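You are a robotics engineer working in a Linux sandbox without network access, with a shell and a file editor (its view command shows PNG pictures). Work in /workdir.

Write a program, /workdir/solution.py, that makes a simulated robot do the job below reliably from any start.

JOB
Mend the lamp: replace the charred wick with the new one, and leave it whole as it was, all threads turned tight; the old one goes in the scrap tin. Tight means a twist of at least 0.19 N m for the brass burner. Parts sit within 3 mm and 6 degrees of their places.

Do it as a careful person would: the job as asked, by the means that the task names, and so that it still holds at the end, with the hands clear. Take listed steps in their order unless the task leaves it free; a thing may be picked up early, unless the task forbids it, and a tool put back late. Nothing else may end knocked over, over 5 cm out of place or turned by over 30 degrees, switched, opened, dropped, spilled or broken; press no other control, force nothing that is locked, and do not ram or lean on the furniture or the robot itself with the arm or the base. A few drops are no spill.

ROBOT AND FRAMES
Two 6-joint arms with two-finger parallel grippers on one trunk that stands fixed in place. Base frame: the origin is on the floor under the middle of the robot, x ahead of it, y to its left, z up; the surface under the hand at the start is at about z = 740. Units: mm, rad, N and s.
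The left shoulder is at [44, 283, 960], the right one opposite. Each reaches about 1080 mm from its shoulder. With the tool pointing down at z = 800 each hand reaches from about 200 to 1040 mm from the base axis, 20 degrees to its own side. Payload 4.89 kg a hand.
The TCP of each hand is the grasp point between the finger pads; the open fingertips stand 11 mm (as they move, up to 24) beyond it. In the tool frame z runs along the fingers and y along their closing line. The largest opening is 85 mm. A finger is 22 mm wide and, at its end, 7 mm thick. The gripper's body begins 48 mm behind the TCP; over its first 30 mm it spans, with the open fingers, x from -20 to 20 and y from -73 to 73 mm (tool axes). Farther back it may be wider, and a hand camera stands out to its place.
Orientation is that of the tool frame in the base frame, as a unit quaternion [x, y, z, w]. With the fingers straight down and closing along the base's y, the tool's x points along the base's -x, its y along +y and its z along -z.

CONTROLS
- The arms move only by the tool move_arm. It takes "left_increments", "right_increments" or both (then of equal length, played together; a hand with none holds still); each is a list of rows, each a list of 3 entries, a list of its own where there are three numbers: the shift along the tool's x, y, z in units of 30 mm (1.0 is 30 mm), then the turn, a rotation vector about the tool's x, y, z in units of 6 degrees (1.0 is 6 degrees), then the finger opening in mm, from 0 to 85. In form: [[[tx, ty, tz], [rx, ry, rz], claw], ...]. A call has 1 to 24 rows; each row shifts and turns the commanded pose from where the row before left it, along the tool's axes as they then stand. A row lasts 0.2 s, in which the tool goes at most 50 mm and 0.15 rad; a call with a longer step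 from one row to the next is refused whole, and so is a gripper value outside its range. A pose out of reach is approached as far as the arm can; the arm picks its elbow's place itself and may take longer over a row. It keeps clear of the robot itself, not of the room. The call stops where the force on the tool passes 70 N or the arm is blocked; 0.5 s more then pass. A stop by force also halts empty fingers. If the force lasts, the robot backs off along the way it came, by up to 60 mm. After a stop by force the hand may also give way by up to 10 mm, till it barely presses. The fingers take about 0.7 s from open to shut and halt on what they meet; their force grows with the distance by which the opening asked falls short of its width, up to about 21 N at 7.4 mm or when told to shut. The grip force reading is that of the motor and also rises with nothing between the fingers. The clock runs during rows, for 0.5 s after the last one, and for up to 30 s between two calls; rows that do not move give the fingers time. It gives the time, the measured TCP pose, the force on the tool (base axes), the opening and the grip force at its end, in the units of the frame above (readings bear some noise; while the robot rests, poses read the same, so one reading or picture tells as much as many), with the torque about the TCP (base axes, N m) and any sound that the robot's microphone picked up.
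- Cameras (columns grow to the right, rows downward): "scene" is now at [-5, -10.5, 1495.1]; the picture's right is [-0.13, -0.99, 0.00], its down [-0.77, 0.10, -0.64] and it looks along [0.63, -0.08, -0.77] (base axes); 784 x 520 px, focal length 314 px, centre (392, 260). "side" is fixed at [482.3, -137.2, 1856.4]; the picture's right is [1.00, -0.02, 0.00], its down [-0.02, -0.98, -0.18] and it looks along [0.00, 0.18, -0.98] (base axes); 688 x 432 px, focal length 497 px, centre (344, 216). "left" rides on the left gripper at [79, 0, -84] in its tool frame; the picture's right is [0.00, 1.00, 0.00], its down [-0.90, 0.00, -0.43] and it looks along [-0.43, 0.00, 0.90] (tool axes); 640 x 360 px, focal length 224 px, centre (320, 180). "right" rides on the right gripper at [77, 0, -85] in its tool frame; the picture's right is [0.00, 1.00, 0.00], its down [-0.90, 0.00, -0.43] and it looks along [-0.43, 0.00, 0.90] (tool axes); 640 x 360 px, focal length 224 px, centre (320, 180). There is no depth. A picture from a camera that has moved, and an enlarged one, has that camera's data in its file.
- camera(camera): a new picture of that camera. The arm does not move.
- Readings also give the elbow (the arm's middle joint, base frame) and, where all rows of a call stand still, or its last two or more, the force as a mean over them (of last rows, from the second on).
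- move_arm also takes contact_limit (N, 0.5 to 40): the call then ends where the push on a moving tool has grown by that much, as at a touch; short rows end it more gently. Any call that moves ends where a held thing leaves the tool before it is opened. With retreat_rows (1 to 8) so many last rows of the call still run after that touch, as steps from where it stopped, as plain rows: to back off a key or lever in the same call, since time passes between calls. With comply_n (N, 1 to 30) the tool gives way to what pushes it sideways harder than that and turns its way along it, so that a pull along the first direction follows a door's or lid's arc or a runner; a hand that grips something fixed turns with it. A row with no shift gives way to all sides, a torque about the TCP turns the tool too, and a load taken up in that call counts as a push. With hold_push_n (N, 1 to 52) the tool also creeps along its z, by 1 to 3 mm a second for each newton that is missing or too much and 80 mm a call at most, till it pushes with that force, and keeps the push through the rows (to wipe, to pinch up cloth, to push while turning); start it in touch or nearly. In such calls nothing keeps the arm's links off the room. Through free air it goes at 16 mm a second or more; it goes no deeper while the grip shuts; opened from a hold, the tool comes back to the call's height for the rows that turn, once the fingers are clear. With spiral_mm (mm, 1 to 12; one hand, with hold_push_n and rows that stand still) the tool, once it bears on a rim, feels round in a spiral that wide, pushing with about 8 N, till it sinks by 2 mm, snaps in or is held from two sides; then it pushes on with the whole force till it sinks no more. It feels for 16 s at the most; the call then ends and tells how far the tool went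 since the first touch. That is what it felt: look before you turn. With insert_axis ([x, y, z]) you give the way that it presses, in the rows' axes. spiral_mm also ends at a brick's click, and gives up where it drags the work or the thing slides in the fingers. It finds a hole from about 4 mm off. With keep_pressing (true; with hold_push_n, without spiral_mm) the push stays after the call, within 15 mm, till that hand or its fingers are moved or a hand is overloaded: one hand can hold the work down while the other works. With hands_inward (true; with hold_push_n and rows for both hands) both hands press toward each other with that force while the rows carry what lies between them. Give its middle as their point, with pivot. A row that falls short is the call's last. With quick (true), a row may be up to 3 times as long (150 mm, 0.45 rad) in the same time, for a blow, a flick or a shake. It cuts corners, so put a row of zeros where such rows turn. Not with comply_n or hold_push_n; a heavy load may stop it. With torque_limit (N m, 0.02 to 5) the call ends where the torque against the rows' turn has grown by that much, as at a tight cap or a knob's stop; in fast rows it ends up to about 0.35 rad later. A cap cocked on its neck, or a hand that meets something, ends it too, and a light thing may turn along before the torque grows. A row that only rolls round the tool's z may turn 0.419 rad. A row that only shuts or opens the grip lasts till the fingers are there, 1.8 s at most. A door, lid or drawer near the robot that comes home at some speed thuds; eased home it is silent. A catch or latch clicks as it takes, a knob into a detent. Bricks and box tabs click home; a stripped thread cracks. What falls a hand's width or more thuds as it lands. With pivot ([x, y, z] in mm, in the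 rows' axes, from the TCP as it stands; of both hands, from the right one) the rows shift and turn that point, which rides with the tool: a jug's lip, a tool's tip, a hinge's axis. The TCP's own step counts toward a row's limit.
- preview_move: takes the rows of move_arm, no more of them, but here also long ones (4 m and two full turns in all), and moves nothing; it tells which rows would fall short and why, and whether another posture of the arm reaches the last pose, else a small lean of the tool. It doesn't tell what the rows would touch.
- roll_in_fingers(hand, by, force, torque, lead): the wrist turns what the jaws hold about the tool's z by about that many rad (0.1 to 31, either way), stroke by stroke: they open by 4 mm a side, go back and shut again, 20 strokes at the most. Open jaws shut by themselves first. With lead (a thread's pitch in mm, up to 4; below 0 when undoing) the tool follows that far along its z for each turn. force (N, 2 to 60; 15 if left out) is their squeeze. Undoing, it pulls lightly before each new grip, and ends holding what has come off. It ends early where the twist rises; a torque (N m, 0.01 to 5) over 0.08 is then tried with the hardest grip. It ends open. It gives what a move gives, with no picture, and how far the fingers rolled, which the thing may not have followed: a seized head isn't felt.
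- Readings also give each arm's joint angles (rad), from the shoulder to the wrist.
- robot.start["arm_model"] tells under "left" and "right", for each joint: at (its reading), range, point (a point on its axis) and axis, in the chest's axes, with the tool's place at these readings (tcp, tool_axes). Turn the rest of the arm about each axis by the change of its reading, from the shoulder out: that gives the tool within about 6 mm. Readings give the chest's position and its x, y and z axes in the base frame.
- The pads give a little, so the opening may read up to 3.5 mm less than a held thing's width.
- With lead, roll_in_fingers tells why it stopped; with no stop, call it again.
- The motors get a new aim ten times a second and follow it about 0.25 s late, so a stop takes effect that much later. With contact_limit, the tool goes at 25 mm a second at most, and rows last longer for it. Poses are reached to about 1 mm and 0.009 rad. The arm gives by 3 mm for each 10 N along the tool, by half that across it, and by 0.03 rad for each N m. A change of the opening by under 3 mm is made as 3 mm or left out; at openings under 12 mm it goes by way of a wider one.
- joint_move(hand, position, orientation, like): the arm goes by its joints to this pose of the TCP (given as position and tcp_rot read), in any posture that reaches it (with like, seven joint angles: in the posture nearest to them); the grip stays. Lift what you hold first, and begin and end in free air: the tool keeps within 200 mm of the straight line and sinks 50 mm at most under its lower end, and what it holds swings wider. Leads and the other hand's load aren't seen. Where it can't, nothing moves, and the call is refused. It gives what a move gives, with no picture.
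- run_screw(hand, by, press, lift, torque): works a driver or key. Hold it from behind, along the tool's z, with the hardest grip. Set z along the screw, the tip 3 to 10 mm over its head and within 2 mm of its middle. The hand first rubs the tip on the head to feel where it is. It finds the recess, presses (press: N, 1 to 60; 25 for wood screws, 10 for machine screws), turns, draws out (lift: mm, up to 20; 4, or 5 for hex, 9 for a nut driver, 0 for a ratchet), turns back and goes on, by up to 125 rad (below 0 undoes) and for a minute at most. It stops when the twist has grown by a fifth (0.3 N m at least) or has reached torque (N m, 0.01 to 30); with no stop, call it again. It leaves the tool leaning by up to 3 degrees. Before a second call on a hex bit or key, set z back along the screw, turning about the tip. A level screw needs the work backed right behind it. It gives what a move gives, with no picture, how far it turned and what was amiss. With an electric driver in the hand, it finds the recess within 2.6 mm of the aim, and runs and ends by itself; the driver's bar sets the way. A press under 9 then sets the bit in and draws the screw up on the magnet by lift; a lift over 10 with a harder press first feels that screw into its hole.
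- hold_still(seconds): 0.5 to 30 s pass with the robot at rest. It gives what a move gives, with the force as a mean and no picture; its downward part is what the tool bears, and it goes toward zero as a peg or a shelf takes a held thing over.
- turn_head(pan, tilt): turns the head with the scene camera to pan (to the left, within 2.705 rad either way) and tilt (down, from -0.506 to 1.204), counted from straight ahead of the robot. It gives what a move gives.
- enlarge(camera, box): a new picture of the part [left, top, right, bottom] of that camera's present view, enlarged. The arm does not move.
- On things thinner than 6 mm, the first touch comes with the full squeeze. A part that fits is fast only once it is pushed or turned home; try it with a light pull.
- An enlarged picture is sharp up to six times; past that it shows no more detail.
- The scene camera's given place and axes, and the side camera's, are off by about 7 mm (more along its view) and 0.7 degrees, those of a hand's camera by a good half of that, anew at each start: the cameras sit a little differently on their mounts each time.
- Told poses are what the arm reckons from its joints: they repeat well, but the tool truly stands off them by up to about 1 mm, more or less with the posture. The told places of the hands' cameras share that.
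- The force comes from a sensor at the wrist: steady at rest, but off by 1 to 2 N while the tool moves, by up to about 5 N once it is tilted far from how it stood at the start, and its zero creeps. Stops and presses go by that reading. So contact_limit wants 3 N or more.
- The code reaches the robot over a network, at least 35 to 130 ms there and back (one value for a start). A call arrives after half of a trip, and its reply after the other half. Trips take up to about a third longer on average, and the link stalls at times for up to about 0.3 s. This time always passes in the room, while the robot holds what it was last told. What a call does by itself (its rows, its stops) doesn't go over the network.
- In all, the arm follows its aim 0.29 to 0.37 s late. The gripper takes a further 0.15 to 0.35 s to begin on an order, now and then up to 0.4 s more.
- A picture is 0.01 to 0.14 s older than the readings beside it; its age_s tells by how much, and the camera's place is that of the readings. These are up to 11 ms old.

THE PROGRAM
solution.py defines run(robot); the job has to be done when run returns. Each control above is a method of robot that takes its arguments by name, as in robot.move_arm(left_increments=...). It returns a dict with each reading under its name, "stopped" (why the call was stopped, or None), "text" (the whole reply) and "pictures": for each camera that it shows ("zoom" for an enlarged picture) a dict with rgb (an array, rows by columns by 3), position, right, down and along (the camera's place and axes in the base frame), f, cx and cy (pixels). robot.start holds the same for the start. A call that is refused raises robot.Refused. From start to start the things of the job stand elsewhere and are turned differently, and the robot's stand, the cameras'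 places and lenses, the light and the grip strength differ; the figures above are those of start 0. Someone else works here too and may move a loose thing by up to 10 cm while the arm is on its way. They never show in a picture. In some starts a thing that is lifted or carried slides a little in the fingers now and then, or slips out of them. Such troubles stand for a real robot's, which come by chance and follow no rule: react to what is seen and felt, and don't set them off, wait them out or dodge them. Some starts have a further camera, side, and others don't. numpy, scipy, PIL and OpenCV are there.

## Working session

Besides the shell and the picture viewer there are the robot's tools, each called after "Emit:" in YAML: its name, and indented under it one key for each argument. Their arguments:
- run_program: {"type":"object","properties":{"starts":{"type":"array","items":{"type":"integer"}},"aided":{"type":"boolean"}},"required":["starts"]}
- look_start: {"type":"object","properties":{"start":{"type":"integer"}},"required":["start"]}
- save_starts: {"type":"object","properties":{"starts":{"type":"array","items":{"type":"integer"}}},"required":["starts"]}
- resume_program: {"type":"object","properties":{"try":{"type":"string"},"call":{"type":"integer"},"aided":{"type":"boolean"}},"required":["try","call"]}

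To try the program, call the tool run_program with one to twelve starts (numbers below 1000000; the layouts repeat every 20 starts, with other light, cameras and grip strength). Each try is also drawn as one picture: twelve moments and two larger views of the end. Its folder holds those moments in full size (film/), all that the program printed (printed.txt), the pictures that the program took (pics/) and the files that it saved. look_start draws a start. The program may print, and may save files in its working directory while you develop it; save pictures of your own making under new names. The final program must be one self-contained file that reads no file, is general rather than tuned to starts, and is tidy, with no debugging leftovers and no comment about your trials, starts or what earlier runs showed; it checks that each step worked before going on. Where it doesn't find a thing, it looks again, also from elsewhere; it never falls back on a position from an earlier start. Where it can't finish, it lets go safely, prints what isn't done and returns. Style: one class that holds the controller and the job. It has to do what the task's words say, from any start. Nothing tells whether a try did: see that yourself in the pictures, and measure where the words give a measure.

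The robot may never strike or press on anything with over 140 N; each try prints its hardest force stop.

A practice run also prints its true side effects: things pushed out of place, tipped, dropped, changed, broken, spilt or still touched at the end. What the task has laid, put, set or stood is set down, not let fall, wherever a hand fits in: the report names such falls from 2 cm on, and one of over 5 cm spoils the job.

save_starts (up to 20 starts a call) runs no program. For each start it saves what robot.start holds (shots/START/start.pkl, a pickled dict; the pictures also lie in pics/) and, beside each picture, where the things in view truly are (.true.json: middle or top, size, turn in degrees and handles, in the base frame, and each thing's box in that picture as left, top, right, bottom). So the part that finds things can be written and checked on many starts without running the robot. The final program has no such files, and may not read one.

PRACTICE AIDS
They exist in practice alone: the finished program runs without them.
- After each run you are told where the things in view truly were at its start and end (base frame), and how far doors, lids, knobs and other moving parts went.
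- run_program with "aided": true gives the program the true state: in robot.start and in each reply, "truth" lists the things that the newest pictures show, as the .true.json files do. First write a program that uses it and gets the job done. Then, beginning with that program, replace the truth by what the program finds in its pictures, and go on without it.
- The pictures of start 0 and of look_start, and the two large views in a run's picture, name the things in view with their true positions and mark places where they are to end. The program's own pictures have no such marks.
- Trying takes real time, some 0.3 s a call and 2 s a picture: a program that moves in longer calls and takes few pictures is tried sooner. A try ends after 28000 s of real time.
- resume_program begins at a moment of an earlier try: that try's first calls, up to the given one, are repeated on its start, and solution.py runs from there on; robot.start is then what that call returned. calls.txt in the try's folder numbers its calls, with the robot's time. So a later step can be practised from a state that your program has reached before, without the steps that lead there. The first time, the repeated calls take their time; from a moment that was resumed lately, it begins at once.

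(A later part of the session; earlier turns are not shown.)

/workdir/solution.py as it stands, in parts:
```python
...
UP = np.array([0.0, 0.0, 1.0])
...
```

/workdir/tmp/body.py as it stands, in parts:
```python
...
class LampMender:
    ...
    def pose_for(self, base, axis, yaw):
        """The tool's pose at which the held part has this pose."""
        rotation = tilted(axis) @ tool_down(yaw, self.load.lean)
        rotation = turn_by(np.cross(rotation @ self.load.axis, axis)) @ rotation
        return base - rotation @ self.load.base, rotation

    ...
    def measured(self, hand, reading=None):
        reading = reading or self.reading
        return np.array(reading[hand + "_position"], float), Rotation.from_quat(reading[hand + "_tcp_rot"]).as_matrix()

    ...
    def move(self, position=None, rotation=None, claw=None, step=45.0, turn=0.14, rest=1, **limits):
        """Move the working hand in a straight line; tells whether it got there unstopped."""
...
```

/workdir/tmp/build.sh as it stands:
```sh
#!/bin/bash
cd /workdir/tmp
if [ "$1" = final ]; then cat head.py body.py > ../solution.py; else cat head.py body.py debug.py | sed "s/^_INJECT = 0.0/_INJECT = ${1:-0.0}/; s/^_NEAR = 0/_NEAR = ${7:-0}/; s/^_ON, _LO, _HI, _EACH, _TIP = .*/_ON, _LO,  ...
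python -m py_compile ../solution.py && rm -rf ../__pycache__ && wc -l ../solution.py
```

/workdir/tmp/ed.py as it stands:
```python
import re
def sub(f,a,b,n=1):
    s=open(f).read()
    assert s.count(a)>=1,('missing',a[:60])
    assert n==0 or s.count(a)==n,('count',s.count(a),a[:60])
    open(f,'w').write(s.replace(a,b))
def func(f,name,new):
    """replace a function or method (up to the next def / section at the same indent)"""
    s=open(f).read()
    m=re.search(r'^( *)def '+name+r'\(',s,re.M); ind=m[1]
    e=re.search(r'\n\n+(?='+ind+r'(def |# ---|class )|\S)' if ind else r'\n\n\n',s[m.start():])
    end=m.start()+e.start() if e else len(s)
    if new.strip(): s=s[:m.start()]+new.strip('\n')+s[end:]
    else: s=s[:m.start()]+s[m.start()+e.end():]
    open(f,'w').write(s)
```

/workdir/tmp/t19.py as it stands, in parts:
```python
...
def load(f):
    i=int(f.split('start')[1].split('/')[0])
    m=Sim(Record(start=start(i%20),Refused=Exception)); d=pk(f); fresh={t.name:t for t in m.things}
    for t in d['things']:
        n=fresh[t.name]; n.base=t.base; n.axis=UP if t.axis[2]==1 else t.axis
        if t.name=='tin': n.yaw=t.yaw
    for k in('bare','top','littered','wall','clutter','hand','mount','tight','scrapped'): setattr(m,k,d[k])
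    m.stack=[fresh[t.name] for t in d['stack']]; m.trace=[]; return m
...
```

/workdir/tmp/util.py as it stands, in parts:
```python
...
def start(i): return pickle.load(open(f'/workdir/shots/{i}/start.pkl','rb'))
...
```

Emit:
resume_program:
  try: "037_start157"
  call: 191
  aided: true

```text
start 157: the program ran to its end; ended at 384 s after 30 calls; force stops 0; side effects: ol chimney is still touched; picture: runs/040_start157/film.png
truly, at the start (base frame, mm): oil lamp font middle [797.0, 239.0, 797.0], turned -79.0 degrees; wick middle [720.0, 344.0, 755.0], turned -41.0 degrees; glass chimney middle [797.0, 239.0, 896.0], turned -79.0 degrees; milk glass shade middle [797.0, 239.0, 890.0], turned -79.0 degrees; brass burner middle [797.0, 239.0, 842.0], turned -79.0 degrees; scrap tin top [807.0, -150.0, 744.0], turned -102.0 degrees
truly, at the end (base frame, mm): oil lamp font middle [797.0, 240.0, 797.0], turned -79.0 degrees; wick middle [797.0, 240.0, 842.0], turned -41.0 degrees; glass chimney middle [796.0, 239.0, 940.0], turned -77.0 degrees; milk glass shade middle [648.0, 193.0, 792.0], turned -78.0 degrees; brass burner middle [797.0, 240.0, 843.0], turned 47.0 degrees; charred wick middle [806.0, -150.0, 759.0], turned -78.0 degrees; scrap tin top [807.0, -150.0, 744.0], turned -102.0 degrees; lamp leaflet middle [1016.0, 315.0, 873.0], turned -90.0 degrees
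(0, 0) [796.3, 240.0, 950.0] [0.6, -0.3, -0.9] [-0.03, 0.06, 0.01] stopped in row 19 (lef
  again [795.8, 240.2, 945.9] [0.9, 0.2, -0.1] [-0.07, 0.05, 0.0] stopped in row 9 (left
    [([797.0, 240.0, 896.0], 1)]
(0.7, 0) [796.6, 240.2, 950.2] [0.5, -0.4, -0.7] [-0.03, 0.22, 0.0] stopped in row 19 (lef
  again [796.5, 240.4, 950.1] [0.9, 0.2, 0.2] [-0.04, 0.1, -0.01] stopped in row 5 (left
    [([798.0, 240.0, 901.0], 0)]
(0.7, 0) [797.7, 239.9, 945.3] [-0.1, 0.1, 0.5] [-0.03, -0.01, 0.01] stopped in row 18 (lef
(0, 0.7) [798.0, 241.2, 949.8] [1.1, -0.2, 0.8] [-0.04, 0.06, 0.01] stopped in row 19 (lef
  again [797.3, 240.7, 946.0] [0.6, -0.4, 0.6] [0.04, 0.02, 0.01] stopped in row 9 (left
    [([798.0, 241.0, 897.0], 2)]
(-1.4, 0) [796.0, 240.9, 974.0] [1.1, -0.4, -1.0] [0.02, 0.1, 0.0] stopped in row 9 (left
(-1.4, 0) [794.6, 240.9, 974.3] [1.7, -0.1, 0.3] [-0.02, 0.19, 0.01] stopped in row 9 (left
(0, -0.7) [794.7, 240.0, 945.1] [1.5, 0.3, -0.2] [-0.04, 0.18, 0.0] stopped in row 20 (lef
(0, -1.0) [794.2, 239.1, 945.0] [0.5, 0.3, 0.0] [-0.03, 0.02, 0.0] stopped in row 21 (lef
```

```bash
cd /workdir/tmp; ./build.sh final; cmp ../solution.py final_037.py && echo restored; grep -n "def lower" -A26 body.py
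```

```text
1427 ../solution.py
restored
291:    def lower(self, base, axis, overlap=0.0):
292-        """Lower the held part till it is felt to rest at this pose; overlap is how high it may meet something."""
293-        part, yaw = self.load.part, self.release_yaw(base, axis)
294-        entry = base + (overlap + 8) * UP
295-        if not self.travel(*self.pose_for(entry + (slack(part) - 5) * UP, axis, yaw)):
296-            raise RuntimeError(f"the {part.name} does not get over its place")
297-        around = [turn_by((yaw + angle) * UP) @ [part.play, 0, 0] for angle in np.radians([180, 0, 120, 300, 240, 60])]
298-        for nudge in [np.zeros(3)] * 2 + around:
299-            self.check_load()
300-            self.glide(*self.pose_for(entry + nudge, axis, yaw), step=5, rest=0, contact_limit=8)
301-            position = self.pose_for(base + nudge, axis, yaw)[0]
302-            if overlap > 50:
303-                self.move(position + 14 * UP, step=5, rest=0, contact_limit=4)
304-            if not self.reading["stopped"]:
305-                self.move(position - (20 if overlap else 45) * UP, step=2.5, rest=0, contact_limit=6 if overlap else 4)
306-            if not self.reading["stopped"]:
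307-                raise RuntimeError(f"there is nothing under the {part.name}")
308-            if self.measured(self.hand)[0][2] < position[2] + (2 if axis is UP else 4):
309-                part.base, part.axis = base, axis
310-                return
311-            self.move(self.pose_for(entry + nudge, axis, yaw)[0], step=12)
312-        raise RuntimeError(f"the {part.name} does not go down into its place")
313-
314-    def let_go(self):
315-        """Open, draw the fingers up off the part and see how it rests."""
316-        part, self.load, self.blocked = self.load.part, None, []
317-        part.dropped = False
```

```bash
cd /workdir/tmp; python - <<'E'
from ed import *
sub('body.py','''            position = self.pose_for(base + nudge, axis, yaw)[0]
            if overlap > 50:
                self.move(position + 14 * UP, step=5, rest=0, contact_limit=4)
            if not self.reading["stopped"]:
                self.move(position - (20 if overlap else 45) * UP, step=2.5, rest=0, contact_limit=6 if overlap else 4)
            if not self.reading["stopped"]:
                raise RuntimeError(f"there is nothing under the {part.name}")
            if self.measured(self.hand)[0][2] < position[2] + (2 if axis is UP else 4):
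                part.base, part.axis = base, axis
                return
            self.move(self.pose_for(entry + nudge, axis, yaw)[0], step=12)
        raise RuntimeError(f"the {part.name} does not go down into its place")
''','''            if self.feel_down(self.pose_for(base + nudge, axis, yaw)[0], overlap) < (2 if axis is UP else 4):
                part.base, part.axis = base, axis
                return
            self.move(self.pose_for(entry + nudge, axis, yaw)[0], step=12)
        raise RuntimeError(f"the {part.name} does not go down into its place")

    def feel_down(self, position, overlap):
        """Go down till the held part bears on something; gives how far the hand then is above position."""
        def gap():
            return self.measured(self.hand)[0][2] - position[2]

        if overlap > 50:
            self.move(position + 14 * UP, step=5, rest=0, contact_limit=4)
        if not self.reading["stopped"]:
            self.move(position - (20 if overlap else 45) * UP, step=2.5, rest=0, contact_limit=6 if overlap else 4)
        if not self.reading["stopped"]:
            raise RuntimeError(f"there is nothing under the {self.load.part.name}")
        if overlap and 2 < gap() < 8:
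            # A part that has caught on a small edge may slide past it at a second, slower push.
            self.move(position - 4 * UP, step=1, rest=0, contact_limit=6)
        return gap()
''')
E
./build.sh final; awk 'length>120' ../solution.py | wc -l; cp ../solution.py final_041.py
```

```text
1436 ../solution.py
0
```

Emit:
run_program:
  starts: [160,161,162,163,164,165,166,167,168,169,170,171]

```text
start 160: the program ran to its end; ended at 376 s after 218 calls; force stops 0; side effects: none; picture: runs/041_start160/film.png
truly, at the start (base frame, mm): oil lamp font middle [538.0, -63.0, 797.0], turned -9.0 degrees; wick middle [459.0, 134.0, 755.0], turned -170.0 degrees; glass chimney middle [538.0, -63.0, 896.0], turned -9.0 degrees; milk glass shade middle [538.0, -63.0, 890.0], turned -9.0 degrees; brass burner middle [538.0, -63.0, 842.0], turned -9.0 degrees; scrap tin top [676.0, -242.0, 744.0], turned -119.0 degrees; scrap tin middle [676.0, -242.0, 751.0], turned -119.0 degrees; lamp leaflet middle [874.0, 209.0, 873.0], turned -90.0 degrees; brass stem middle [495.0, -530.0, 762.0], turned -90.0 degrees
truly, at the end (base frame, mm): oil lamp font middle [537.0, -63.0, 797.0], turned -7.0 degrees; wick middle [537.0, -62.0, 842.0], turned -169.0 degrees; glass chimney middle [537.0, -62.0, 896.0], turned -10.0 degrees; milk glass shade middle [537.0, -63.0, 891.0], turned -14.0 degrees; brass burner middle [537.0, -63.0, 843.0], turned 79.0 degrees; charred wick middle [677.0, -242.0, 759.0], turned -15.0 degrees; scrap tin top [676.0, -242.0, 744.0], turned -119.0 degrees; scrap tin middle [676.0, -242.0, 751.0], turned -119.0 degrees
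The lamp is mended.

start 161: the program ran to its end; ended at 392 s after 212 calls; force stops 0; side effects: none; picture: runs/041_start161/film.png
truly, at the start (base frame, mm): oil lamp font middle [754.0, 270.0, 797.0], turned -81.0 degrees; wick middle [866.0, 409.0, 755.0], turned 35.0 degrees; glass chimney middle [754.0, 270.0, 896.0], turned -81.0 degrees; milk glass shade middle [754.0, 270.0, 890.0], turned -81.0 degrees; brass burner middle [754.0, 270.0, 842.0], turned -81.0 degrees; scrap tin top [727.0, 39.0, 744.0], turned 169.0 degrees
truly, at the end (base frame, mm): oil lamp font middle [754.0, 270.0, 797.0], turned -80.0 degrees; wick middle [754.0, 269.0, 842.0], turned 35.0 degrees; glass chimney middle [754.0, 270.0, 896.0], turned -76.0 degrees; milk glass shade middle [753.0, 269.0, 891.0], turned -81.0 degrees; brass burner middle [754.0, 270.0, 843.0], turned 50.0 degrees; charred wick middle [726.0, 39.0, 759.0], turned -66.0 degrees; scrap tin top [727.0, 39.0, 744.0], turned 169.0 degrees; lamp leaflet middle [1024.0, 359.0, 873.0], turned -90.0 degrees; scrap tin middle [727.0, 39.0, 751.0], turned 169.0 degrees
The lamp is mended.

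start 162: the program ran to its end; ended at 645 s after 340 calls; force stops 0; side effects: none; picture: runs/041_start162/film.png
truly, at the start (base frame, mm): oil lamp font middle [685.0, 79.0, 797.0], turned -36.0 degrees; wick middle [484.0, 110.0, 755.0], turned 130.0 degrees; glass chimney middle [685.0, 79.0, 896.0], turned -36.0 degrees; milk glass shade middle [685.0, 79.0, 890.0], turned -36.0 degrees; brass burner middle [685.0, 79.0, 842.0], turned -36.0 degrees; scrap tin top [853.0, -109.0, 744.0], turned -22.0 degrees; lamp leaflet middle [718.0, 377.0, 873.0], turned -45.0 degrees
truly, at the end (base frame, mm): oil lamp font middle [664.0, 105.0, 797.0], turned -13.0 degrees; wick middle [664.0, 105.0, 842.0], turned 147.0 degrees; glass chimney middle [664.0, 105.0, 896.0], turned -34.0 degrees; milk glass shade middle [666.0, 105.0, 891.0], turned -30.0 degrees; brass burner middle [664.0, 105.0, 843.0], turned -28.0 degrees; charred wick middle [853.0, -107.0, 759.0], turned -34.0 degrees; scrap tin top [853.0, -109.0, 744.0], turned -22.0 degrees; lamp leaflet middle [718.0, 377.0, 873.0], turned -45.0 degrees; scrap tin middle [853.0, -109.0, 751.0], turned -22.0 degrees; tree leaflet middle [1022.0, 76.0, 873.0], turned 135.0 degrees
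Setback: the shade slipped out of the fingers.
Setback: the burner is not between the fingers.
The lamp is mended.

start 163: the program ran to its end; ended at 410 s after 224 calls; force stops 0; side effects: none; picture: runs/041_start163/film.png
truly, at the start (base frame, mm): oil lamp font middle [659.0, 200.0, 797.0], turned -103.0 degrees; wick middle [619.0, 341.0, 755.0], turned -64.0 degrees; glass chimney middle [659.0, 200.0, 896.0], turned -103.0 degrees; milk glass shade middle [659.0, 200.0, 890.0], turned -103.0 degrees; brass burner middle [659.0, 200.0, 842.0], turned -103.0 degrees; scrap tin top [630.0, -193.0, 744.0], turned -77.0 degrees; scrap tin middle [630.0, -193.0, 751.0], turned -77.0 degrees
truly, at the end (base frame, mm): oil lamp font middle [659.0, 200.0, 797.0], turned -102.0 degrees; wick middle [659.0, 199.0, 842.0], turned -66.0 degrees; glass chimney middle [659.0, 199.0, 896.0], turned -113.0 degrees; milk glass shade middle [660.0, 201.0, 891.0], turned -102.0 degrees; brass burner middle [659.0, 200.0, 843.0], turned -10.0 degrees; charred wick middle [627.0, -192.0, 759.0], turned -103.0 degrees; scrap tin top [630.0, -193.0, 744.0], turned -77.0 degrees; lamp leaflet middle [974.0, 309.0, 873.0], turned -90.0 degrees; brass stem middle [595.0, -430.0, 762.0], turned -90.0 degrees; ruby bead middle [595.0, -497.0, 754.0], turned -90.0 degrees
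The lamp is mended.

start 164: the program ran to its end; ended at 413 s after 221 calls; force stops 0; side effects: none; picture: runs/041_start164/film.png
truly, at the start (base frame, mm): oil lamp font middle [804.0, 82.0, 797.0], turned -45.0 degrees; wick middle [601.0, -14.0, 755.0], turned -121.0 degrees; glass chimney middle [804.0, 82.0, 896.0], turned -45.0 degrees; milk glass shade middle [804.0, 82.0, 890.0], turned -45.0 degrees; brass burner middle [804.0, 82.0, 842.0], turned -45.0 degrees; scrap tin top [729.0, -89.0, 744.0], turned 13.0 degrees; scrap tin middle [729.0, -89.0, 751.0], turned 13.0 degrees
truly, at the end (base frame, mm): oil lamp font middle [803.0, 83.0, 797.0], turned -43.0 degrees; wick middle [803.0, 83.0, 842.0], turned -121.0 degrees; glass chimney middle [803.0, 83.0, 896.0], turned -45.0 degrees; milk glass shade middle [803.0, 83.0, 891.0], turned -44.0 degrees; brass burner middle [803.0, 83.0, 843.0], turned 65.0 degrees; charred wick middle [728.0, -89.0, 759.0], turned -43.0 degrees; scrap tin top [729.0, -89.0, 744.0], turned 13.0 degrees; lamp leaflet middle [1024.0, 209.0, 873.0], turned -90.0 degrees; scrap tin middle [729.0, -89.0, 751.0], turned 13.0 degrees
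The lamp is mended.

start 165: the program ran to its end; ended at 381 s after 215 calls; force stops 0; side effects: none; picture: runs/041_start165/film.png
truly, at the start (base frame, mm): oil lamp font middle [655.0, 243.0, 797.0], turned -135.0 degrees; wick middle [739.0, 355.0, 755.0], turned -106.0 degrees; glass chimney middle [655.0, 243.0, 896.0], turned -135.0 degrees; milk glass shade middle [655.0, 243.0, 890.0], turned -135.0 degrees; brass burner middle [655.0, 243.0, 842.0], turned -135.0 degrees; scrap tin top [703.0, -97.0, 744.0], turned -108.0 degrees; scrap tin middle [703.0, -97.0, 751.0], turned -108.0 degrees
truly, at the end (base frame, mm): oil lamp font middle [654.0, 243.0, 797.0], turned -136.0 degrees; wick middle [654.0, 244.0, 842.0], turned -108.0 degrees; glass chimney middle [654.0, 243.0, 896.0], turned -136.0 degrees; milk glass shade middle [655.0, 244.0, 890.0], turned -136.0 degrees; brass burner middle [654.0, 243.0, 842.0], turned -44.0 degrees; charred wick middle [702.0, -96.0, 759.0], turned -136.0 degrees; scrap tin top [703.0, -97.0, 744.0], turned -108.0 degrees; lamp leaflet middle [958.0, 311.0, 873.0], turned -90.0 degrees; brass stem middle [595.0, -430.0, 762.0], turned -90.0 degrees; ruby bead middle [595.0, -497.0, 754.0], turned -90.0 degrees
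The lamp is mended.

start 166: the program ran to its end; ended at 563 s after 309 calls; force stops 0; side effects: none; picture: runs/041_start166/film.png
truly, at the start (base frame, mm): oil lamp font middle [576.0, 54.0, 797.0], turned -112.0 degrees; wick middle [685.0, 230.0, 755.0], turned -82.0 degrees; glass chimney middle [576.0, 54.0, 896.0], turned -112.0 degrees; milk glass shade middle [576.0, 54.0, 890.0], turned -112.0 degrees; brass burner middle [576.0, 54.0, 842.0], turned -112.0 degrees; scrap tin top [550.0, -133.0, 744.0], turned -39.0 degrees; scrap tin middle [550.0, -133.0, 751.0], turned -39.0 degrees; lamp leaflet middle [874.0, 159.0, 873.0], turned -90.0 degrees
truly, at the end (base frame, mm): oil lamp font middle [569.0, 57.0, 797.0], turned -133.0 degrees; wick middle [569.0, 58.0, 842.0], turned -102.0 degrees; glass chimney middle [569.0, 58.0, 896.0], turned -112.0 degrees; milk glass shade middle [569.0, 58.0, 891.0], turned -113.0 degrees; brass burner middle [569.0, 57.0, 843.0], turned 58.0 degrees; charred wick middle [550.0, -133.0, 759.0], turned -97.0 degrees; scrap tin top [550.0, -133.0, 744.0], turned -39.0 degrees; scrap tin middle [550.0, -133.0, 751.0], turned -39.0 degrees; lamp leaflet middle [874.0, 159.0, 873.0], turned -90.0 degrees
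The lamp is mended.

start 167: the program ran to its end; ended at 415 s after 238 calls; force stops 0; side effects: none; picture: runs/041_start167/film.png
truly, at the start (base frame, mm): oil lamp font middle [828.0, 86.0, 797.0], turned -40.0 degrees; wick middle [656.0, -28.0, 755.0], turned 109.0 degrees; glass chimney middle [828.0, 86.0, 896.0], turned -40.0 degrees; milk glass shade middle [828.0, 86.0, 890.0], turned -40.0 degrees; brass burner middle [828.0, 86.0, 842.0], turned -40.0 degrees; scrap tin top [877.0, -103.0, 744.0], turned -138.0 degrees; scrap tin middle [877.0, -103.0, 751.0], turned -138.0 degrees
truly, at the end (base frame, mm): oil lamp font middle [827.0, 86.0, 797.0], turned -40.0 degrees; wick middle [827.0, 87.0, 842.0], turned 110.0 degrees; glass chimney middle [828.0, 86.0, 896.0], turned -40.0 degrees; milk glass shade middle [829.0, 86.0, 891.0], turned -40.0 degrees; brass burner middle [827.0, 86.0, 843.0], turned 70.0 degrees; charred wick middle [873.0, -103.0, 759.0], turned -38.0 degrees; scrap tin top [877.0, -103.0, 744.0], turned -138.0 degrees; lamp leaflet middle [930.0, 306.0, 873.0], turned -45.0 degrees; scrap tin middle [877.0, -103.0, 751.0], turned -138.0 degrees
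Setback: the new wick is not where it was.
The lamp is mended.

start 168: the program ran to its end; ended at 386 s after 215 calls; force stops 0; side effects: none; picture: runs/041_start168/film.png
truly, at the start (base frame, mm): oil lamp font middle [617.0, 83.0, 797.0], turned -78.0 degrees; wick middle [671.0, 252.0, 755.0], turned -3.0 degrees; glass chimney middle [617.0, 83.0, 896.0], turned -78.0 degrees; milk glass shade middle [617.0, 83.0, 890.0], turned -78.0 degrees; brass burner middle [617.0, 83.0, 842.0], turned -78.0 degrees; scrap tin top [632.0, -183.0, 744.0], turned -61.0 degrees; scrap tin middle [632.0, -183.0, 751.0], turned -61.0 degrees; tree leaflet middle [926.0, -119.0, 873.0], turned 90.0 degrees; brass stem middle [545.0, -430.0, 762.0], turned -90.0 degrees; scrolled arm middle [683.0, -457.0, 781.0], turned 0.0 degrees; scrolled arm middle [683.0, -499.0, 781.0], turned 0.0 degrees
truly, at the end (base frame, mm): oil lamp font middle [616.0, 84.0, 797.0], turned -80.0 degrees; wick middle [616.0, 84.0, 842.0], turned -8.0 degrees; glass chimney middle [616.0, 84.0, 896.0], turned -78.0 degrees; milk glass shade middle [616.0, 85.0, 891.0], turned -78.0 degrees; brass burner middle [616.0, 84.0, 843.0], turned 16.0 degrees; charred wick middle [633.0, -181.0, 759.0], turned -76.0 degrees; scrap tin top [632.0, -183.0, 744.0], turned -61.0 degrees; brass stem middle [545.0, -430.0, 762.0], turned -90.0 degrees; ruby bead middle [545.0, -497.0, 754.0], turned -90.0 degrees; scrap tin middle [632.0, -183.0, 751.0], turned -61.0 degrees; brass hub middle [545.0, -585.0, 754.0], turned -90.0 degrees
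The lamp is mended.

start 169: the program ran to its end; ended at 441 s after 234 calls; force stops 0; side effects: none; picture: runs/041_start169/film.png
truly, at the start (base frame, mm): oil lamp font middle [764.0, 244.0, 797.0], turned -69.0 degrees; wick middle [628.0, 380.0, 755.0], turned 3.0 degrees; glass chimney middle [764.0, 244.0, 896.0], turned -69.0 degrees; milk glass shade middle [764.0, 244.0, 890.0], turned -69.0 degrees; brass burner middle [764.0, 244.0, 842.0], turned -69.0 degrees; scrap tin top [686.0, -160.0, 744.0], turned -57.0 degrees; scrap tin middle [686.0, -160.0, 751.0], turned -57.0 degrees
truly, at the end (base frame, mm): oil lamp font middle [764.0, 245.0, 797.0], turned -70.0 degrees; wick middle [765.0, 245.0, 842.0], turned 2.0 degrees; glass chimney middle [765.0, 244.0, 896.0], turned -68.0 degrees; milk glass shade middle [766.0, 246.0, 891.0], turned -68.0 degrees; brass burner middle [764.0, 245.0, 843.0], turned 15.0 degrees; charred wick middle [685.0, -159.0, 759.0], turned -69.0 degrees; scrap tin top [686.0, -160.0, 744.0], turned -57.0 degrees; lamp leaflet middle [1027.0, 366.0, 873.0], turned -90.0 degrees
The lamp is mended.

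start 170: the program ran to its end; ended at 441 s after 237 calls; force stops 0; side effects: none; picture: runs/041_start170/film.png
truly, at the start (base frame, mm): oil lamp font middle [715.0, 189.0, 797.0], turned -70.0 degrees; wick middle [689.0, 61.0, 755.0], turned -179.0 degrees; glass chimney middle [715.0, 189.0, 896.0], turned -70.0 degrees; milk glass shade middle [715.0, 189.0, 890.0], turned -70.0 degrees; brass burner middle [715.0, 189.0, 842.0], turned -70.0 degrees; scrap tin top [753.0, -177.0, 744.0], turned -81.0 degrees; scrap tin middle [753.0, -177.0, 751.0], turned -81.0 degrees; brass stem middle [595.0, -480.0, 762.0], turned -90.0 degrees; tree leaflet middle [976.0, -169.0, 873.0], turned 90.0 degrees
truly, at the end (base frame, mm): oil lamp font middle [716.0, 189.0, 797.0], turned -71.0 degrees; wick middle [717.0, 189.0, 842.0], turned -180.0 degrees; glass chimney middle [717.0, 189.0, 896.0], turned -68.0 degrees; milk glass shade middle [718.0, 190.0, 891.0], turned -71.0 degrees; brass burner middle [716.0, 189.0, 843.0], turned 18.0 degrees; charred wick middle [752.0, -176.0, 759.0], turned -70.0 degrees; scrap tin top [753.0, -177.0, 744.0], turned -81.0 degrees; lamp leaflet middle [974.0, 259.0, 873.0], turned -90.0 degrees; brass stem middle [595.0, -480.0, 762.0], turned -90.0 degrees; ruby bead middle [595.0, -547.0, 754.0], turned -90.0 degrees
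Setback: the new wick is not where it was.
The lamp is mended.

start 171: the program ran to its end; ended at 389 s after 214 calls; force stops 0; side effects: none; picture: runs/041_start171/film.png
truly, at the start (base frame, mm): oil lamp font middle [644.0, 59.0, 797.0], turned -127.0 degrees; wick middle [651.0, 282.0, 755.0], turned -124.0 degrees; glass chimney middle [644.0, 59.0, 896.0], turned -127.0 degrees; milk glass shade middle [644.0, 59.0, 890.0], turned -127.0 degrees; brass burner middle [644.0, 59.0, 842.0], turned -127.0 degrees; scrap tin top [626.0, -322.0, 744.0], turned -102.0 degrees
truly, at the end (base frame, mm): oil lamp font middle [642.0, 58.0, 797.0], turned -132.0 degrees; wick middle [642.0, 57.0, 842.0], turned -129.0 degrees; glass chimney middle [642.0, 57.0, 896.0], turned -126.0 degrees; milk glass shade middle [641.0, 57.0, 891.0], turned -127.0 degrees; brass burner middle [642.0, 58.0, 843.0], turned -48.0 degrees; charred wick middle [624.0, -321.0, 759.0], turned -127.0 degrees; scrap tin top [626.0, -322.0, 744.0], turned -102.0 degrees; lamp leaflet middle [964.0, 212.0, 873.0], turned -90.0 degrees; brass stem middle [595.0, -530.0, 762.0], turned -90.0 degrees
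The lamp is mended.
```

```bash
cd /workdir/runs; for s in 162 166; do echo == $s; awk '{printf "%s:%.1f%s ", $1, $2-p, ($4=="enlarge"?"E":$4=="camera"?"C":"")} {p=$2}' 041_start$s/calls.txt | cut -c1-3300; echo; done; ls 041_start166/film
```

```text
== 162
1:3.3 2:2.0 3:0.1E 4:3.4 5:0.2E 6:3.2 7:0.0E 8:3.2 9:0.1E 10:3.2 11:0.1E 12:1.6 13:0.1E 14:3.0 15:0.1C 16:1.8E 17:1.1E 18:2.5 19:0.1E 20:2.5 21:0.1E 22:2.0 23:0.1C 24:2.0 25:0.1C 26:3.9 27:0.1E 28:3.7 29:0.1E 30:2.2 31:0.1E 32:2.1 33:2.0 34:2.2 35:0.1C 36:0.1E 37:2.1 38:0.1E 39:1.9 40:0.1E 41:2.8 42:0.1E 43:3.2 44:0.1E 45:3.7 46:0.1E 47:2.3 48:0.1E 49:3.7 50:3.0 51:9.7 52:0.1E 53:0.5E 54:2.1 55:1.8 56:1.3 57:2.2 58:0.1E 59:1.7 60:2.5 61:0.2E 62:2.5 63:0.1E 64:3.7 65:0.1E 66:2.4 67:0.1E 68:2.4 69:2.1 70:5.9 71:0.1E 72:2.7 73:1.7 74:1.6 75:2.2 76:0.1E 77:2.4 78:0.1E 79:3.8 80:0.1E 81:2.2 82:0.1E 83:1.9 84:1.8 85:2.3 86:5.0 87:1.6 88:2.6 89:2.0 90:3.0 91:1.4 92:2.6 93:2.3 94:3.0 95:2.1 96:2.6 97:2.4 98:3.0 99:1.4 100:2.6 101:2.0 102:3.1 103:1.6 104:2.4 105:3.2 106:6.0 107:0.1E 108:2.5 109:1.9 110:1.4 111:2.2 112:0.1E 113:1.8 114:4.0 115:4.1 116:0.1E 117:3.2 118:0.1E 119:3.2 120:0.1E 121:3.2 122:0.1E 123:1.6 124:0.1E 125:3.4 126:0.1E 127:3.8 128:0.1E 129:2.1 130:0.1E 131:2.3 132:2.6 133:1.7 134:0.1E 135:1.4 136:1.0 137:5.4 138:0.1E 139:0.4E 140:1.8 141:2.9 142:1.6 143:2.2 144:0.1E 145:1.5 146:2.2 147:0.1E 148:3.2 149:3.8 150:0.1E 151:4.0 152:0.1E 153:1.7 154:0.1E 155:3.7 156:2.4 157:0.1E 158:1.3 159:1.5 160:0.1E 161:0.5E 162:1.8 163:4.3 164:1.3 165:2.2 166:0.1E 167:2.3 168:3.7 169:0.1E 170:3.8 171:0.1E 172:2.4 173:0.1E 174:3.9 175:2.4 176:0.1E 177:2.1 178:1.4 179:0.1E 180:0.6E 181:0.6E 182:2.8 183:4.5 184:2.0 185:1.8 186:2.6 187:2.0 188:3.0 189:2.4 190:2.6 191:2.1 192:2.9 193:2.3 194:2.6 195:2.0 196:3.0 197:2.5 198:2.6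 199:2.1 200:8.0 201:1.0 202:2.3 203:3.6 204:1.7 205:1.8 206:1.2 207:4.4 208:0.1C 209:0.1E 210:13.4E 211:1.7 212:0.1E 213:2.9 214:0.1E 215:3.2 216:0.1E 217:2.0 218:0.1E 219:2.7 220:0.1E 221:3.8 222:0.1E 223:2.4 224:0.1E 225:1.7 226:1.2 227:1.6 228:1.8 229:2.0 230:3.0 231:1.8 232:1.1 233:2.1 234:2.6 235:2.2 236:3.0 237:1.7 238:1.2 239:2.2 240:2.6 241:2.3 242:2.9 243:1.7 244:1.2 245:2.2 246:2.6 247:2.1 248:2.9 249:1.6 250:2.4 251:3.2 252:6.0 253:0.1E 254:2.4 255:1.8 256:1.3 257:2.2 258:0.1E 259:1.6 260:1.0 261:3.7 262:0.1E 263:3.8 264:0.1E 265:2.3 266:0.1E 267:3.8 268:2.0 269:0.1E 270:2.1 271:1.4 272:0.1E 273:0.4E 274:0.5E 275:2.5 276:4.6 277:2.0 278:2.2 279:2.6 280:2.1 281:3.0 282:1.3 283:2.6 284:2.3 285:3.0 286:2.1 287:2.6 288:2.3 289:3.0 290:1.9 291:2.5 292:2.3 293:3.0 294:1.0 295:1.0 296:0.9 297:1.0 298:1.0 299:1.0 300:1.8 301:2.1 302:0.1E 303:2.1 304:0.1E 305:3.9 306:0.1E 307:1.7 308:0.1E 309:3.9 310:1.4 311:0.1E 312:1.9 313:0.1E 314:2.9 315:4.8 316:1.6 317:2.2 318:0.1E 319:4.6 320:2.0 321:4.8 322:0.2E 323:3.7 324:0.1E 325:2.3 326:0.1E 327:5.3 328:2.0 329:0.1E 330:2.4 331:0.0E 332:0.5E 333:2.0 334:5.6 335:2.3 336:1.6 337:2.2 338:0.1E 339:1.2 340:1.4 

== 166
1:3.7 2:2.1 3:0.1E 4:3.3 5:0.1E 6:3.1 7:0.1E 8:3.1 9:0.1E 10:3.1 11:0.1E 12:1.5 13:0.0E 14:3.5 15:0.1C 16:1.5E 17:0.8E 18:2.1 19:0.1E 20:3.5 21:0.1E 22:2.1 23:0.0C 24:2.0 25:0.0C 26:4.0 27:3.5 28:0.1E 29:3.1 30:0.1E 31:3.1 32:0.0E 33:3.2 34:0.1E 35:1.5 36:0.0E 37:2.6 38:0.1E 39:3.6 40:0.1E 41:2.2 42:0.1E 43:3.6 44:3.6 45:9.7 46:0.0E 47:0.5E 48:2.0 49:1.6 50:1.5 51:2.1 52:0.1E 53:1.9 54:2.6 55:0.1E 56:3.9 57:0.1E 58:2.2 59:0.1E 60:2.4 61:2.0 62:5.8 63:0.1E 64:2.7 65:1.9 66:1.3 67:2.1 68:0.1E 69:2.1 70:0.1E 71:3.9 72:0.1E 73:2.0 74:0.1E 75:1.4 76:1.7 77:1.9 78:4.9 79:1.4 80:2.5 81:2.1 82:2.9 83:1.3 84:2.5 85:2.1 86:2.9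 87:1.3 88:2.5 89:1.9 90:2.9 91:1.5 92:2.5 93:1.9 94:2.9 95:1.5 96:2.3 97:3.1 98:6.0 99:0.1E 100:2.5 101:1.8 102:1.5 103:2.1 104:0.1E 105:1.9 106:1.9 107:0.1E 108:3.7 109:0.1E 110:1.6 111:0.0E 112:2.2 113:2.3 114:1.7 115:0.1E 116:1.1 117:0.9 118:5.4 119:0.1E 120:0.5E 121:1.6 122:2.7 123:1.3 124:2.1 125:0.0E 126:1.5 127:1.2 128:0.1E 129:3.6 130:2.9 131:3.7 132:0.1E 133:3.8 134:0.1E 135:1.6 136:0.1E 137:3.6 138:2.3 139:0.1E 140:1.2 141:1.4 142:0.1E 143:0.5E 144:1.8 145:4.0 146:1.5 147:2.1 148:0.1E 149:2.2 150:3.7 151:0.1E 152:3.9 153:0.1E 154:2.2 155:0.1E 156:3.8 157:1.5 158:0.1E 159:2.1 160:1.2 161:0.1E 162:2.6 163:4.6 164:2.0 165:1.7 166:2.5 167:1.9 168:2.9 169:2.2 170:2.5 171:2.1 172:2.9 173:1.9 174:2.5 175:1.9 176:2.9 177:2.2 178:2.5 179:1.9 180:5.2 181:0.9 182:0.9 183:0.8 184:0.9 185:0.9 186:0.9 187:0.9 188:0.9 189:1.3 190:2.1 191:0.1E 192:1.9 193:0.1E 194:1.7 195:3.7 196:0.1E 197:2.4 198:0.1E 199:1.9 200:1.7 201:1.9 202:4.9 203:1.4 204:2.4 205:2.0 206:2.8 207:1.4 208:2.5 209:1.9 210:2.9 211:1.3 212:2.5 213:1.9 214:2.9 215:1.3 216:2.5 217:2.1 218:2.9 219:1.5 220:2.3 221:3.1 222:5.9 223:0.1E 224:2.6 225:1.7 226:1.5 227:2.1 228:0.1E 229:1.6 230:0.9 231:3.7 232:0.0E 233:3.7 234:0.1E 235:2.2 236:0.1E 237:3.8 238:1.6 239:0.1E 240:1.9 241:1.3 242:0.1E 243:2.6 244:4.6 245:1.9 246:1.7 247:2.5 248:1.9 249:2.9 250:2.3 251:2.5 252:1.9 253:2.9 254:1.3 255:2.5 256:1.9 257:2.9 258:1.3 259:2.5 260:1.9 261:2.9 262:0.9 263:0.9 264:0.9 265:1.3 266:2.1 267:0.1E 268:2.5 269:0.1E 270:3.6 271:0.1E 272:1.6 273:0.1E 274:4.0 275:1.9 276:0.1E 277:1.8 278:0.1E 279:2.5 280:2.1 281:1.3 282:0.1E 283:1.2 284:4.6 285:1.5 286:2.1 287:0.1E 288:3.3 289:1.9 290:4.8 291:0.0E 292:3.6 293:0.1E 294:2.0 295:0.0E 296:5.2 297:2.5 298:0.1E 299:2.2 300:0.1E 301:0.4E 302:1.9 303:5.5 304:2.3 305:1.3 306:2.1 307:0.0E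 308:1.2 309:1.3 

00_0s.png
01_24s.png
02_53s.png
03_86s.png
04_115s.png
05_148s.png
06_188s.png
07_242s.png
08_305s.png
09_383s.png
10_476s.png
11_563s.png
```

View /workdir/runs/041_start162/film.png

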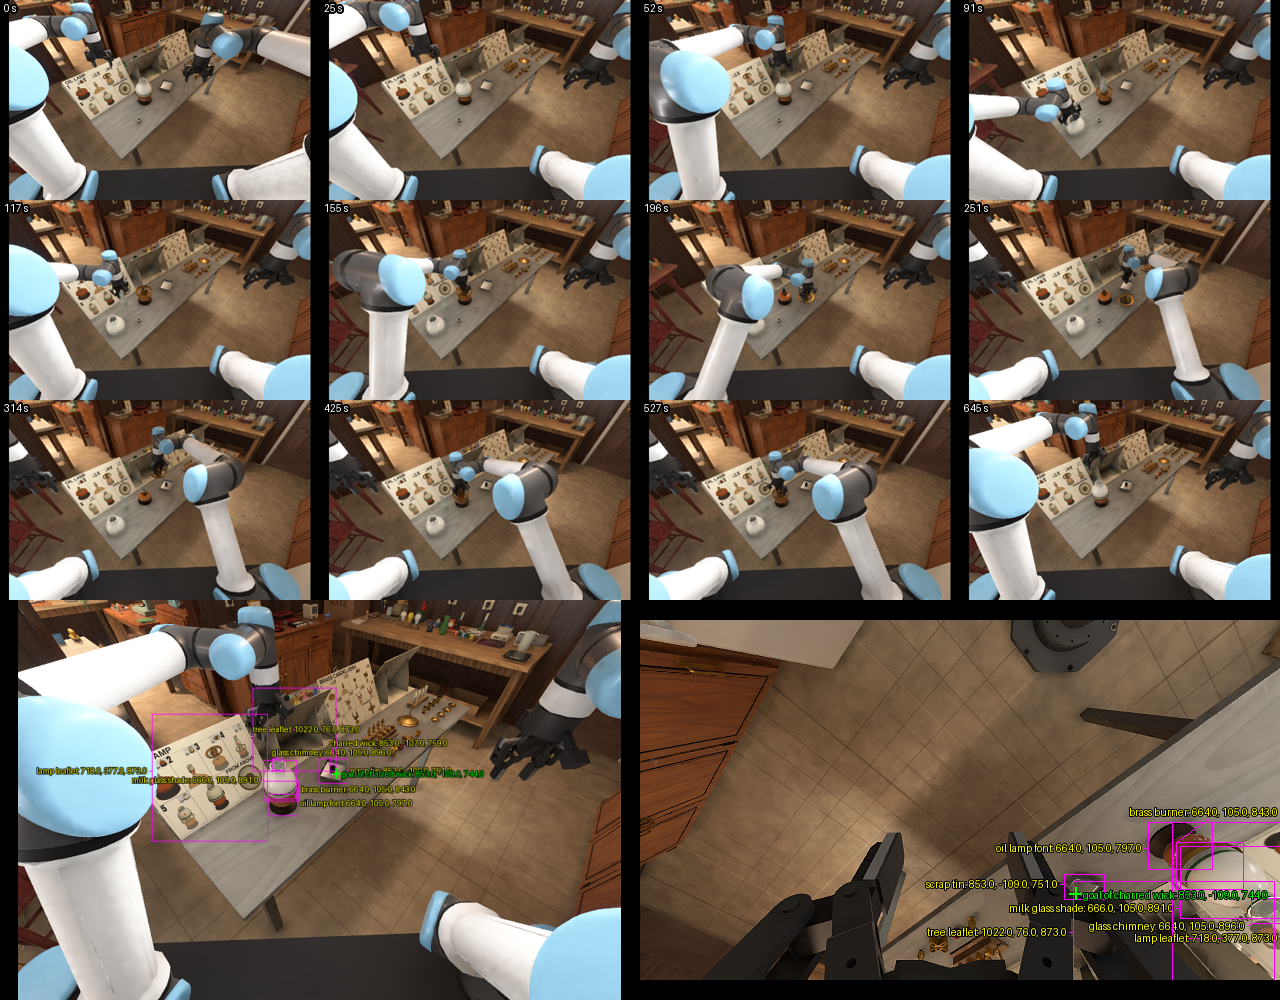

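```bash
cd /workdir; ls -a runs/041_start162; cat > solution.py <<'E'
import numpy as np
def run(robot):
    print(robot.start['text'][:1500])
    r = robot.camera(camera='scene')
    print('   ', [(t['name'], t['centre'], t['tilt'], t.get('turn')) for t in r['truth'] if t['name'] in ('brass burner', 'oil lamp font')])
    r = robot.camera(camera='right')
    print('   ', [t for t in r['truth'] if t['name'] in ('brass burner', 'oil lamp font')])
E
```

```text
.
..
calls.txt
film
film.png
pics
printed.txt
solution.py
```

Emit:
resume_program:
  try: "041_start162"
  call: 200
  aided: true

```text
start 162: the program ran to its end; ended at 373 s after 2 calls; force stops 0; side effects: ol burner is still touched; picture: runs/042_start162/film.png
truly, at the start (base frame, mm): oil lamp font middle [685.0, 79.0, 797.0], turned -36.0 degrees; wick middle [484.0, 110.0, 755.0], turned 130.0 degrees; glass chimney middle [685.0, 79.0, 896.0], turned -36.0 degrees; milk glass shade middle [685.0, 79.0, 890.0], turned -36.0 degrees; brass burner middle [685.0, 79.0, 842.0], turned -36.0 degrees; scrap tin top [853.0, -109.0, 744.0], turned -22.0 degrees; lamp leaflet middle [718.0, 377.0, 873.0], turned -45.0 degrees
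truly, at the end (base frame, mm): oil lamp font middle [695.0, 76.0, 798.0], turned -54.0 degrees; wick middle [695.0, 75.0, 843.0], turned 100.0 degrees; glass chimney middle [601.0, 223.0, 805.0], turned -33.0 degrees; milk glass shade middle [441.0, 263.0, 792.0], turned -30.0 degrees; brass burner middle [695.0, 75.0, 843.0], turned -22.0 degrees; charred wick middle [853.0, -107.0, 759.0], turned -34.0 degrees; scrap tin top [853.0, -109.0, 744.0], turned -22.0 degrees; scrap tin middle [853.0, -109.0, 751.0], turned -22.0 degrees; lamp leaflet middle [718.0, 377.0, 873.0], turned -45.0 degrees; tree leaflet middle [1022.0, 76.0, 873.0], turned 135.0 degrees
time: 372.9
left_position: [389.2, 448.3, 1140.2]
left_tcp_rot: [-0.002, 1.0, 0.003, 0.0]
left_ft_force: [0.4, 0.0, 0.3]
left_ft_torque: [0.04, 0.07, 0.01]
left_gripper_width: 68.9
left_grip_force: 0.0
left_joint angles: [-0.499, -0.457, 0.0, 1.923, 1.468, 1.576, -0.496]
left_elbow: [-101.1, 324.0, 1340.8]
right_position: [690.3, 78.9, 857.6]
right_tcp_rot: [0.321, 0.947, 0.004, 0.004]
right_ft_force: [5.7, 5.8, 1.3]
right_ft_torque: [0.31, -0.25, 0.1]
right_gripper_width: 53.2
right_grip_force: 29.0
right_joint angles: [0.503, 0.862, 0.0, 1.068, 1.943, 1.571, 1.154]
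right_elbow: [339.8, -258.9, 1237.0]
right joints allow a turn about the tool's z of: [1.745, -4.189]
chest position: [-0.0, 0.1, 960.2]
chest axes: [[1.0, 0.0, -0.0001], [0.0, 1.0, -0.0002], [0.0001, 0.0002, 1.0]]
head pan, tilt: [-0.035, 0.829]
    [('oil lamp font', [695.0, 76.0, 798.0], 1, None), ('brass burner', [695.0, 75.0, 843.0], 1, None)]
    [{'name': 'oil lamp font', 'centre': [695.0, 76.0, 798.0], 'size': [112.0, 112.0, 115.0], 'yaw': -54.0, 'tilt': 1, 'foot_top_z': [740.0, 857.0]}, {'name': 'brass burner', 'centre': [695.0, 75.0, 843.0], 'size': [131.0, 131.0, 49.0], 'yaw': -22.0, 'tilt': 1, 'foot_top_z': [818.0, 869.0]}]
```

```bash
cd /workdir/tmp; cp ../solution.py probe.py; ./build.sh final
```

```text
1436 ../solution.py
```

```bash
cd /workdir; cat > solution.py <<'E'
import numpy as np
from scipy.spatial.transform import Rotation
def run(robot):
    def show(tag, r):
        R = Rotation.from_quat(r['right_tcp_rot']).as_matrix()
        t = robot.camera(camera='right')['truth']
        print(tag, r['time'], r['right_position'], 'yaw %.0f' % np.degrees(np.arctan2(-R[0, 1], R[1, 1])), np.round(np.degrees(R[:2, 2]), 1), r['right_ft_force'], r['right_ft_torque'], r['right_gripper_width'], (r['stopped'] or '')[:30],
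              [(x['centre'], x['yaw'], x['tilt']) for x in t if x['name'] in ('brass burner', 'oil lamp font')])
    show('start', robot.start); print(robot.start['right_joint angles'], robot.start['right_elbow'])
    for k in range(8):
        r = robot.move_arm(right_increments=[[[0, 0, 0.04 / 30 * (k < 4)], [0, 0, 1.2], 0.0]] * 3, torque_limit=0.12); show(k, r)
E
```

```text
(no output)
```

Emit:
resume_program:
  try: "041_start162"
  call: 199
  aided: true

```text
start 162: the program ran to its end; ended at 377 s after 17 calls; force stops 0; side effects: ol burner is still touched; picture: runs/043_start162/film.png
truly, at the start (base frame, mm): oil lamp font middle [685.0, 79.0, 797.0], turned -36.0 degrees; wick middle [484.0, 110.0, 755.0], turned 130.0 degrees; glass chimney middle [685.0, 79.0, 896.0], turned -36.0 degrees; milk glass shade middle [685.0, 79.0, 890.0], turned -36.0 degrees; brass burner middle [685.0, 79.0, 842.0], turned -36.0 degrees; scrap tin top [853.0, -109.0, 744.0], turned -22.0 degrees; lamp leaflet middle [718.0, 377.0, 873.0], turned -45.0 degrees
truly, at the end (base frame, mm): oil lamp font middle [696.0, 74.0, 798.0], turned -52.0 degrees; wick middle [696.0, 74.0, 843.0], turned 102.0 degrees; glass chimney middle [601.0, 223.0, 805.0], turned -33.0 degrees; milk glass shade middle [441.0, 263.0, 792.0], turned -30.0 degrees; brass burner middle [695.0, 74.0, 843.0], turned -22.0 degrees; charred wick middle [853.0, -107.0, 759.0], turned -34.0 degrees; scrap tin top [853.0, -109.0, 744.0], turned -22.0 degrees; scrap tin middle [853.0, -109.0, 751.0], turned -22.0 degrees; lamp leaflet middle [718.0, 377.0, 873.0], turned -45.0 degrees; tree leaflet middle [1022.0, 76.0, 873.0], turned 135.0 degrees
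start 364.9 [689.7, 77.9, 858.0] yaw 135 [0.5 0.3] [4.2, 3.6, 2.9] [0.18, 0.13, -0.03] 53.2  [([686.0, 82.0, 798.0], -39.0, 0), ([686.0, 82.0, 844.0], 150.0, 0)]
[0.501, 0.86, 0.0, 1.07, 1.939, 1.569, -1.855] [338.9, -259.0, 1236.9]
0 366.4 [688.7, 77.4, 857.6] yaw 114 [ 0.1 -0.1] [-1.0, 0.9, 3.4] [0.14, 0.04, 0.05] 53.2  [([687.0, 82.0, 797.0], -40.0, 0), ([687.0, 82.0, 843.0], 129.0, 0)]
1 367.8 [686.5, 77.1, 857.4] yaw 92 [ 0.1 -0.1] [-4.7, 0.2, 2.1] [0.11, 0.01, 0.07] 53.2  [([687.0, 82.0, 797.0], -40.0, 0), ([687.0, 82.0, 843.0], 107.0, 0)]
2 369.3 [685.5, 78.0, 857.3] yaw 70 [-0.  -0.2] [-7.2, 2.4, 3.6] [0.2, 0.29, 0.04] 53.2  [([687.0, 83.0, 798.0], -41.0, 0), ([687.0, 83.0, 843.0], 85.0, 0)]
3 371.0 [687.5, 78.9, 857.7] yaw 49 [0.3 0.4] [-0.9, 6.1, 0.9] [0.35, 0.0, 0.08] 53.2  [([691.0, 83.0, 798.0], -46.0, 0), ([692.0, 83.0, 843.0], 64.0, 0)]
4 372.5 [687.0, 80.1, 857.6] yaw 28 [0.1 0.4] [-4.4, 6.6, 1.4] [0.41, 0.03, 0.09] 53.2  [([692.0, 83.0, 798.0], -46.0, 0), ([692.0, 83.0, 843.0], 42.0, 0)]
5 374.3 [687.6, 78.8, 857.4] yaw 6 [0.2 0.2] [-0.7, 5.5, 1.8] [0.19, 0.08, 0.05] 53.2  [([693.0, 80.0, 798.0], -46.0, 0), ([693.0, 79.0, 843.0], 21.0, 0)]
6 375.8 [689.9, 77.1, 857.0] yaw -16 [0.4 0.1] [4.7, 3.0, 1.3] [0.02, 0.15, 0.04] 53.2  [([696.0, 75.0, 798.0], -51.0, 0), ([696.0, 75.0, 843.0], -1.0, 0)]
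7 377.2 [690.7, 77.4, 857.1] yaw -37 [0.5 0.1] [7.1, 2.4, 0.0] [0.18, -0.17, 0.12] 53.2  [([696.0, 74.0, 798.0], -52.0, 1), ([695.0, 74.0, 843.0], -22.0, 1)]
```

```bash
cd /workdir/tmp; cp ../solution.py probe.py; ./build.sh final
```

```text
1436 ../solution.py
```

```bash
cd /workdir; cat > solution.py <<'E'
import numpy as np
from scipy.spatial.transform import Rotation
def run(robot):
    def show(tag, r):
        R = Rotation.from_quat(r['right_tcp_rot']).as_matrix()
        t = robot.camera(camera='right')['truth'] + robot.camera(camera='scene')['truth']
        t = {x['name']: x for x in t}.values()
        print(tag, r['time'], r['right_position'], 'yaw %.0f' % np.degrees(np.arctan2(-R[0, 1], R[1, 1])), np.round(np.degrees(R[:2, 2]), 1), r['right_ft_force'], r['right_ft_torque'], r['right_gripper_width'], (r['stopped'] or '')[:30],
              [(x['centre'], x['yaw'], x['tilt']) for x in t if x['name'] in ('brass burner', 'oil lamp font')])
    show('start', robot.start)
    for k in range(3):
        r = robot.move_arm(right_increments=[[[0, 0, 0.09 / 30], [0, 0, 2.5], 0.0]] * 2, torque_limit=0.12); show(k, r)
    show('open', robot.move_arm(right_increments=[[[0, 0, 0], [0, 0, 0], 68.0]]))
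E
```

```text
(no output)
```

Emit:
resume_program:
  try: "041_start162"
  call: 183
  aided: true

```text
start 162: the program ran to its end; ended at 332 s after 14 calls; force stops 0; side effects: none; picture: runs/044_start162/film.png
truly, at the start (base frame, mm): oil lamp font middle [685.0, 79.0, 797.0], turned -36.0 degrees; wick middle [484.0, 110.0, 755.0], turned 130.0 degrees; glass chimney middle [685.0, 79.0, 896.0], turned -36.0 degrees; milk glass shade middle [685.0, 79.0, 890.0], turned -36.0 degrees; brass burner middle [685.0, 79.0, 842.0], turned -36.0 degrees; scrap tin top [853.0, -109.0, 744.0], turned -22.0 degrees; lamp leaflet middle [718.0, 377.0, 873.0], turned -45.0 degrees
truly, at the end (base frame, mm): oil lamp font middle [686.0, 80.0, 797.0], turned -35.0 degrees; wick middle [686.0, 80.0, 842.0], turned 119.0 degrees; glass chimney middle [601.0, 223.0, 805.0], turned -33.0 degrees; milk glass shade middle [441.0, 263.0, 792.0], turned -30.0 degrees; brass burner middle [686.0, 80.0, 846.0], turned -30.0 degrees; charred wick middle [853.0, -107.0, 759.0], turned -34.0 degrees; scrap tin top [853.0, -109.0, 744.0], turned -22.0 degrees; scrap tin middle [853.0, -109.0, 751.0], turned -22.0 degrees; lamp leaflet middle [718.0, 377.0, 873.0], turned -45.0 degrees; tree leaflet middle [1022.0, 76.0, 873.0], turned 135.0 degrees
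start 326.4 [686.5, 80.7, 860.3] yaw 45 [-0.2 -0.2] [-1.1, -2.8, -6.5] [0.22, 0.08, 0.0] 53.2 stopped in row 20 (right hand) [([686.0, 80.0, 797.0], -35.0, 0), ([687.0, 80.0, 850.0], 59.0, 0)]
0 327.8 [687.0, 80.5, 862.9] yaw 15 [-0.4  0.1] [-0.5, -2.0, -1.2] [0.21, 0.07, 0.01] 53.2  [([686.0, 80.0, 797.0], -35.0, 0), ([686.0, 80.0, 849.0], 30.0, 0)]
1 329.2 [687.0, 80.2, 863.4] yaw -15 [-0.5  0.1] [0.6, -2.2, 0.1] [0.12, 0.16, 0.0] 53.2  [([686.0, 80.0, 797.0], -35.0, 0), ([686.0, 80.0, 850.0], 0.0, 0)]
2 330.6 [687.2, 80.0, 863.4] yaw -45 [-0.6 -0.1] [-1.2, -2.7, 1.1] [0.01, 0.0, 0.03] 53.2  [([686.0, 80.0, 797.0], -35.0, 0), ([687.0, 81.0, 850.0], -30.0, 1)]
open 332.2 [687.4, 80.6, 862.6] yaw -45 [-0.1  0.4] [0.3, -1.3, 0.1] [0.18, 0.05, 0.02] 68.9  [([686.0, 80.0, 797.0], -35.0, 0), ([686.0, 80.0, 846.0], -30.0, 0)]
```

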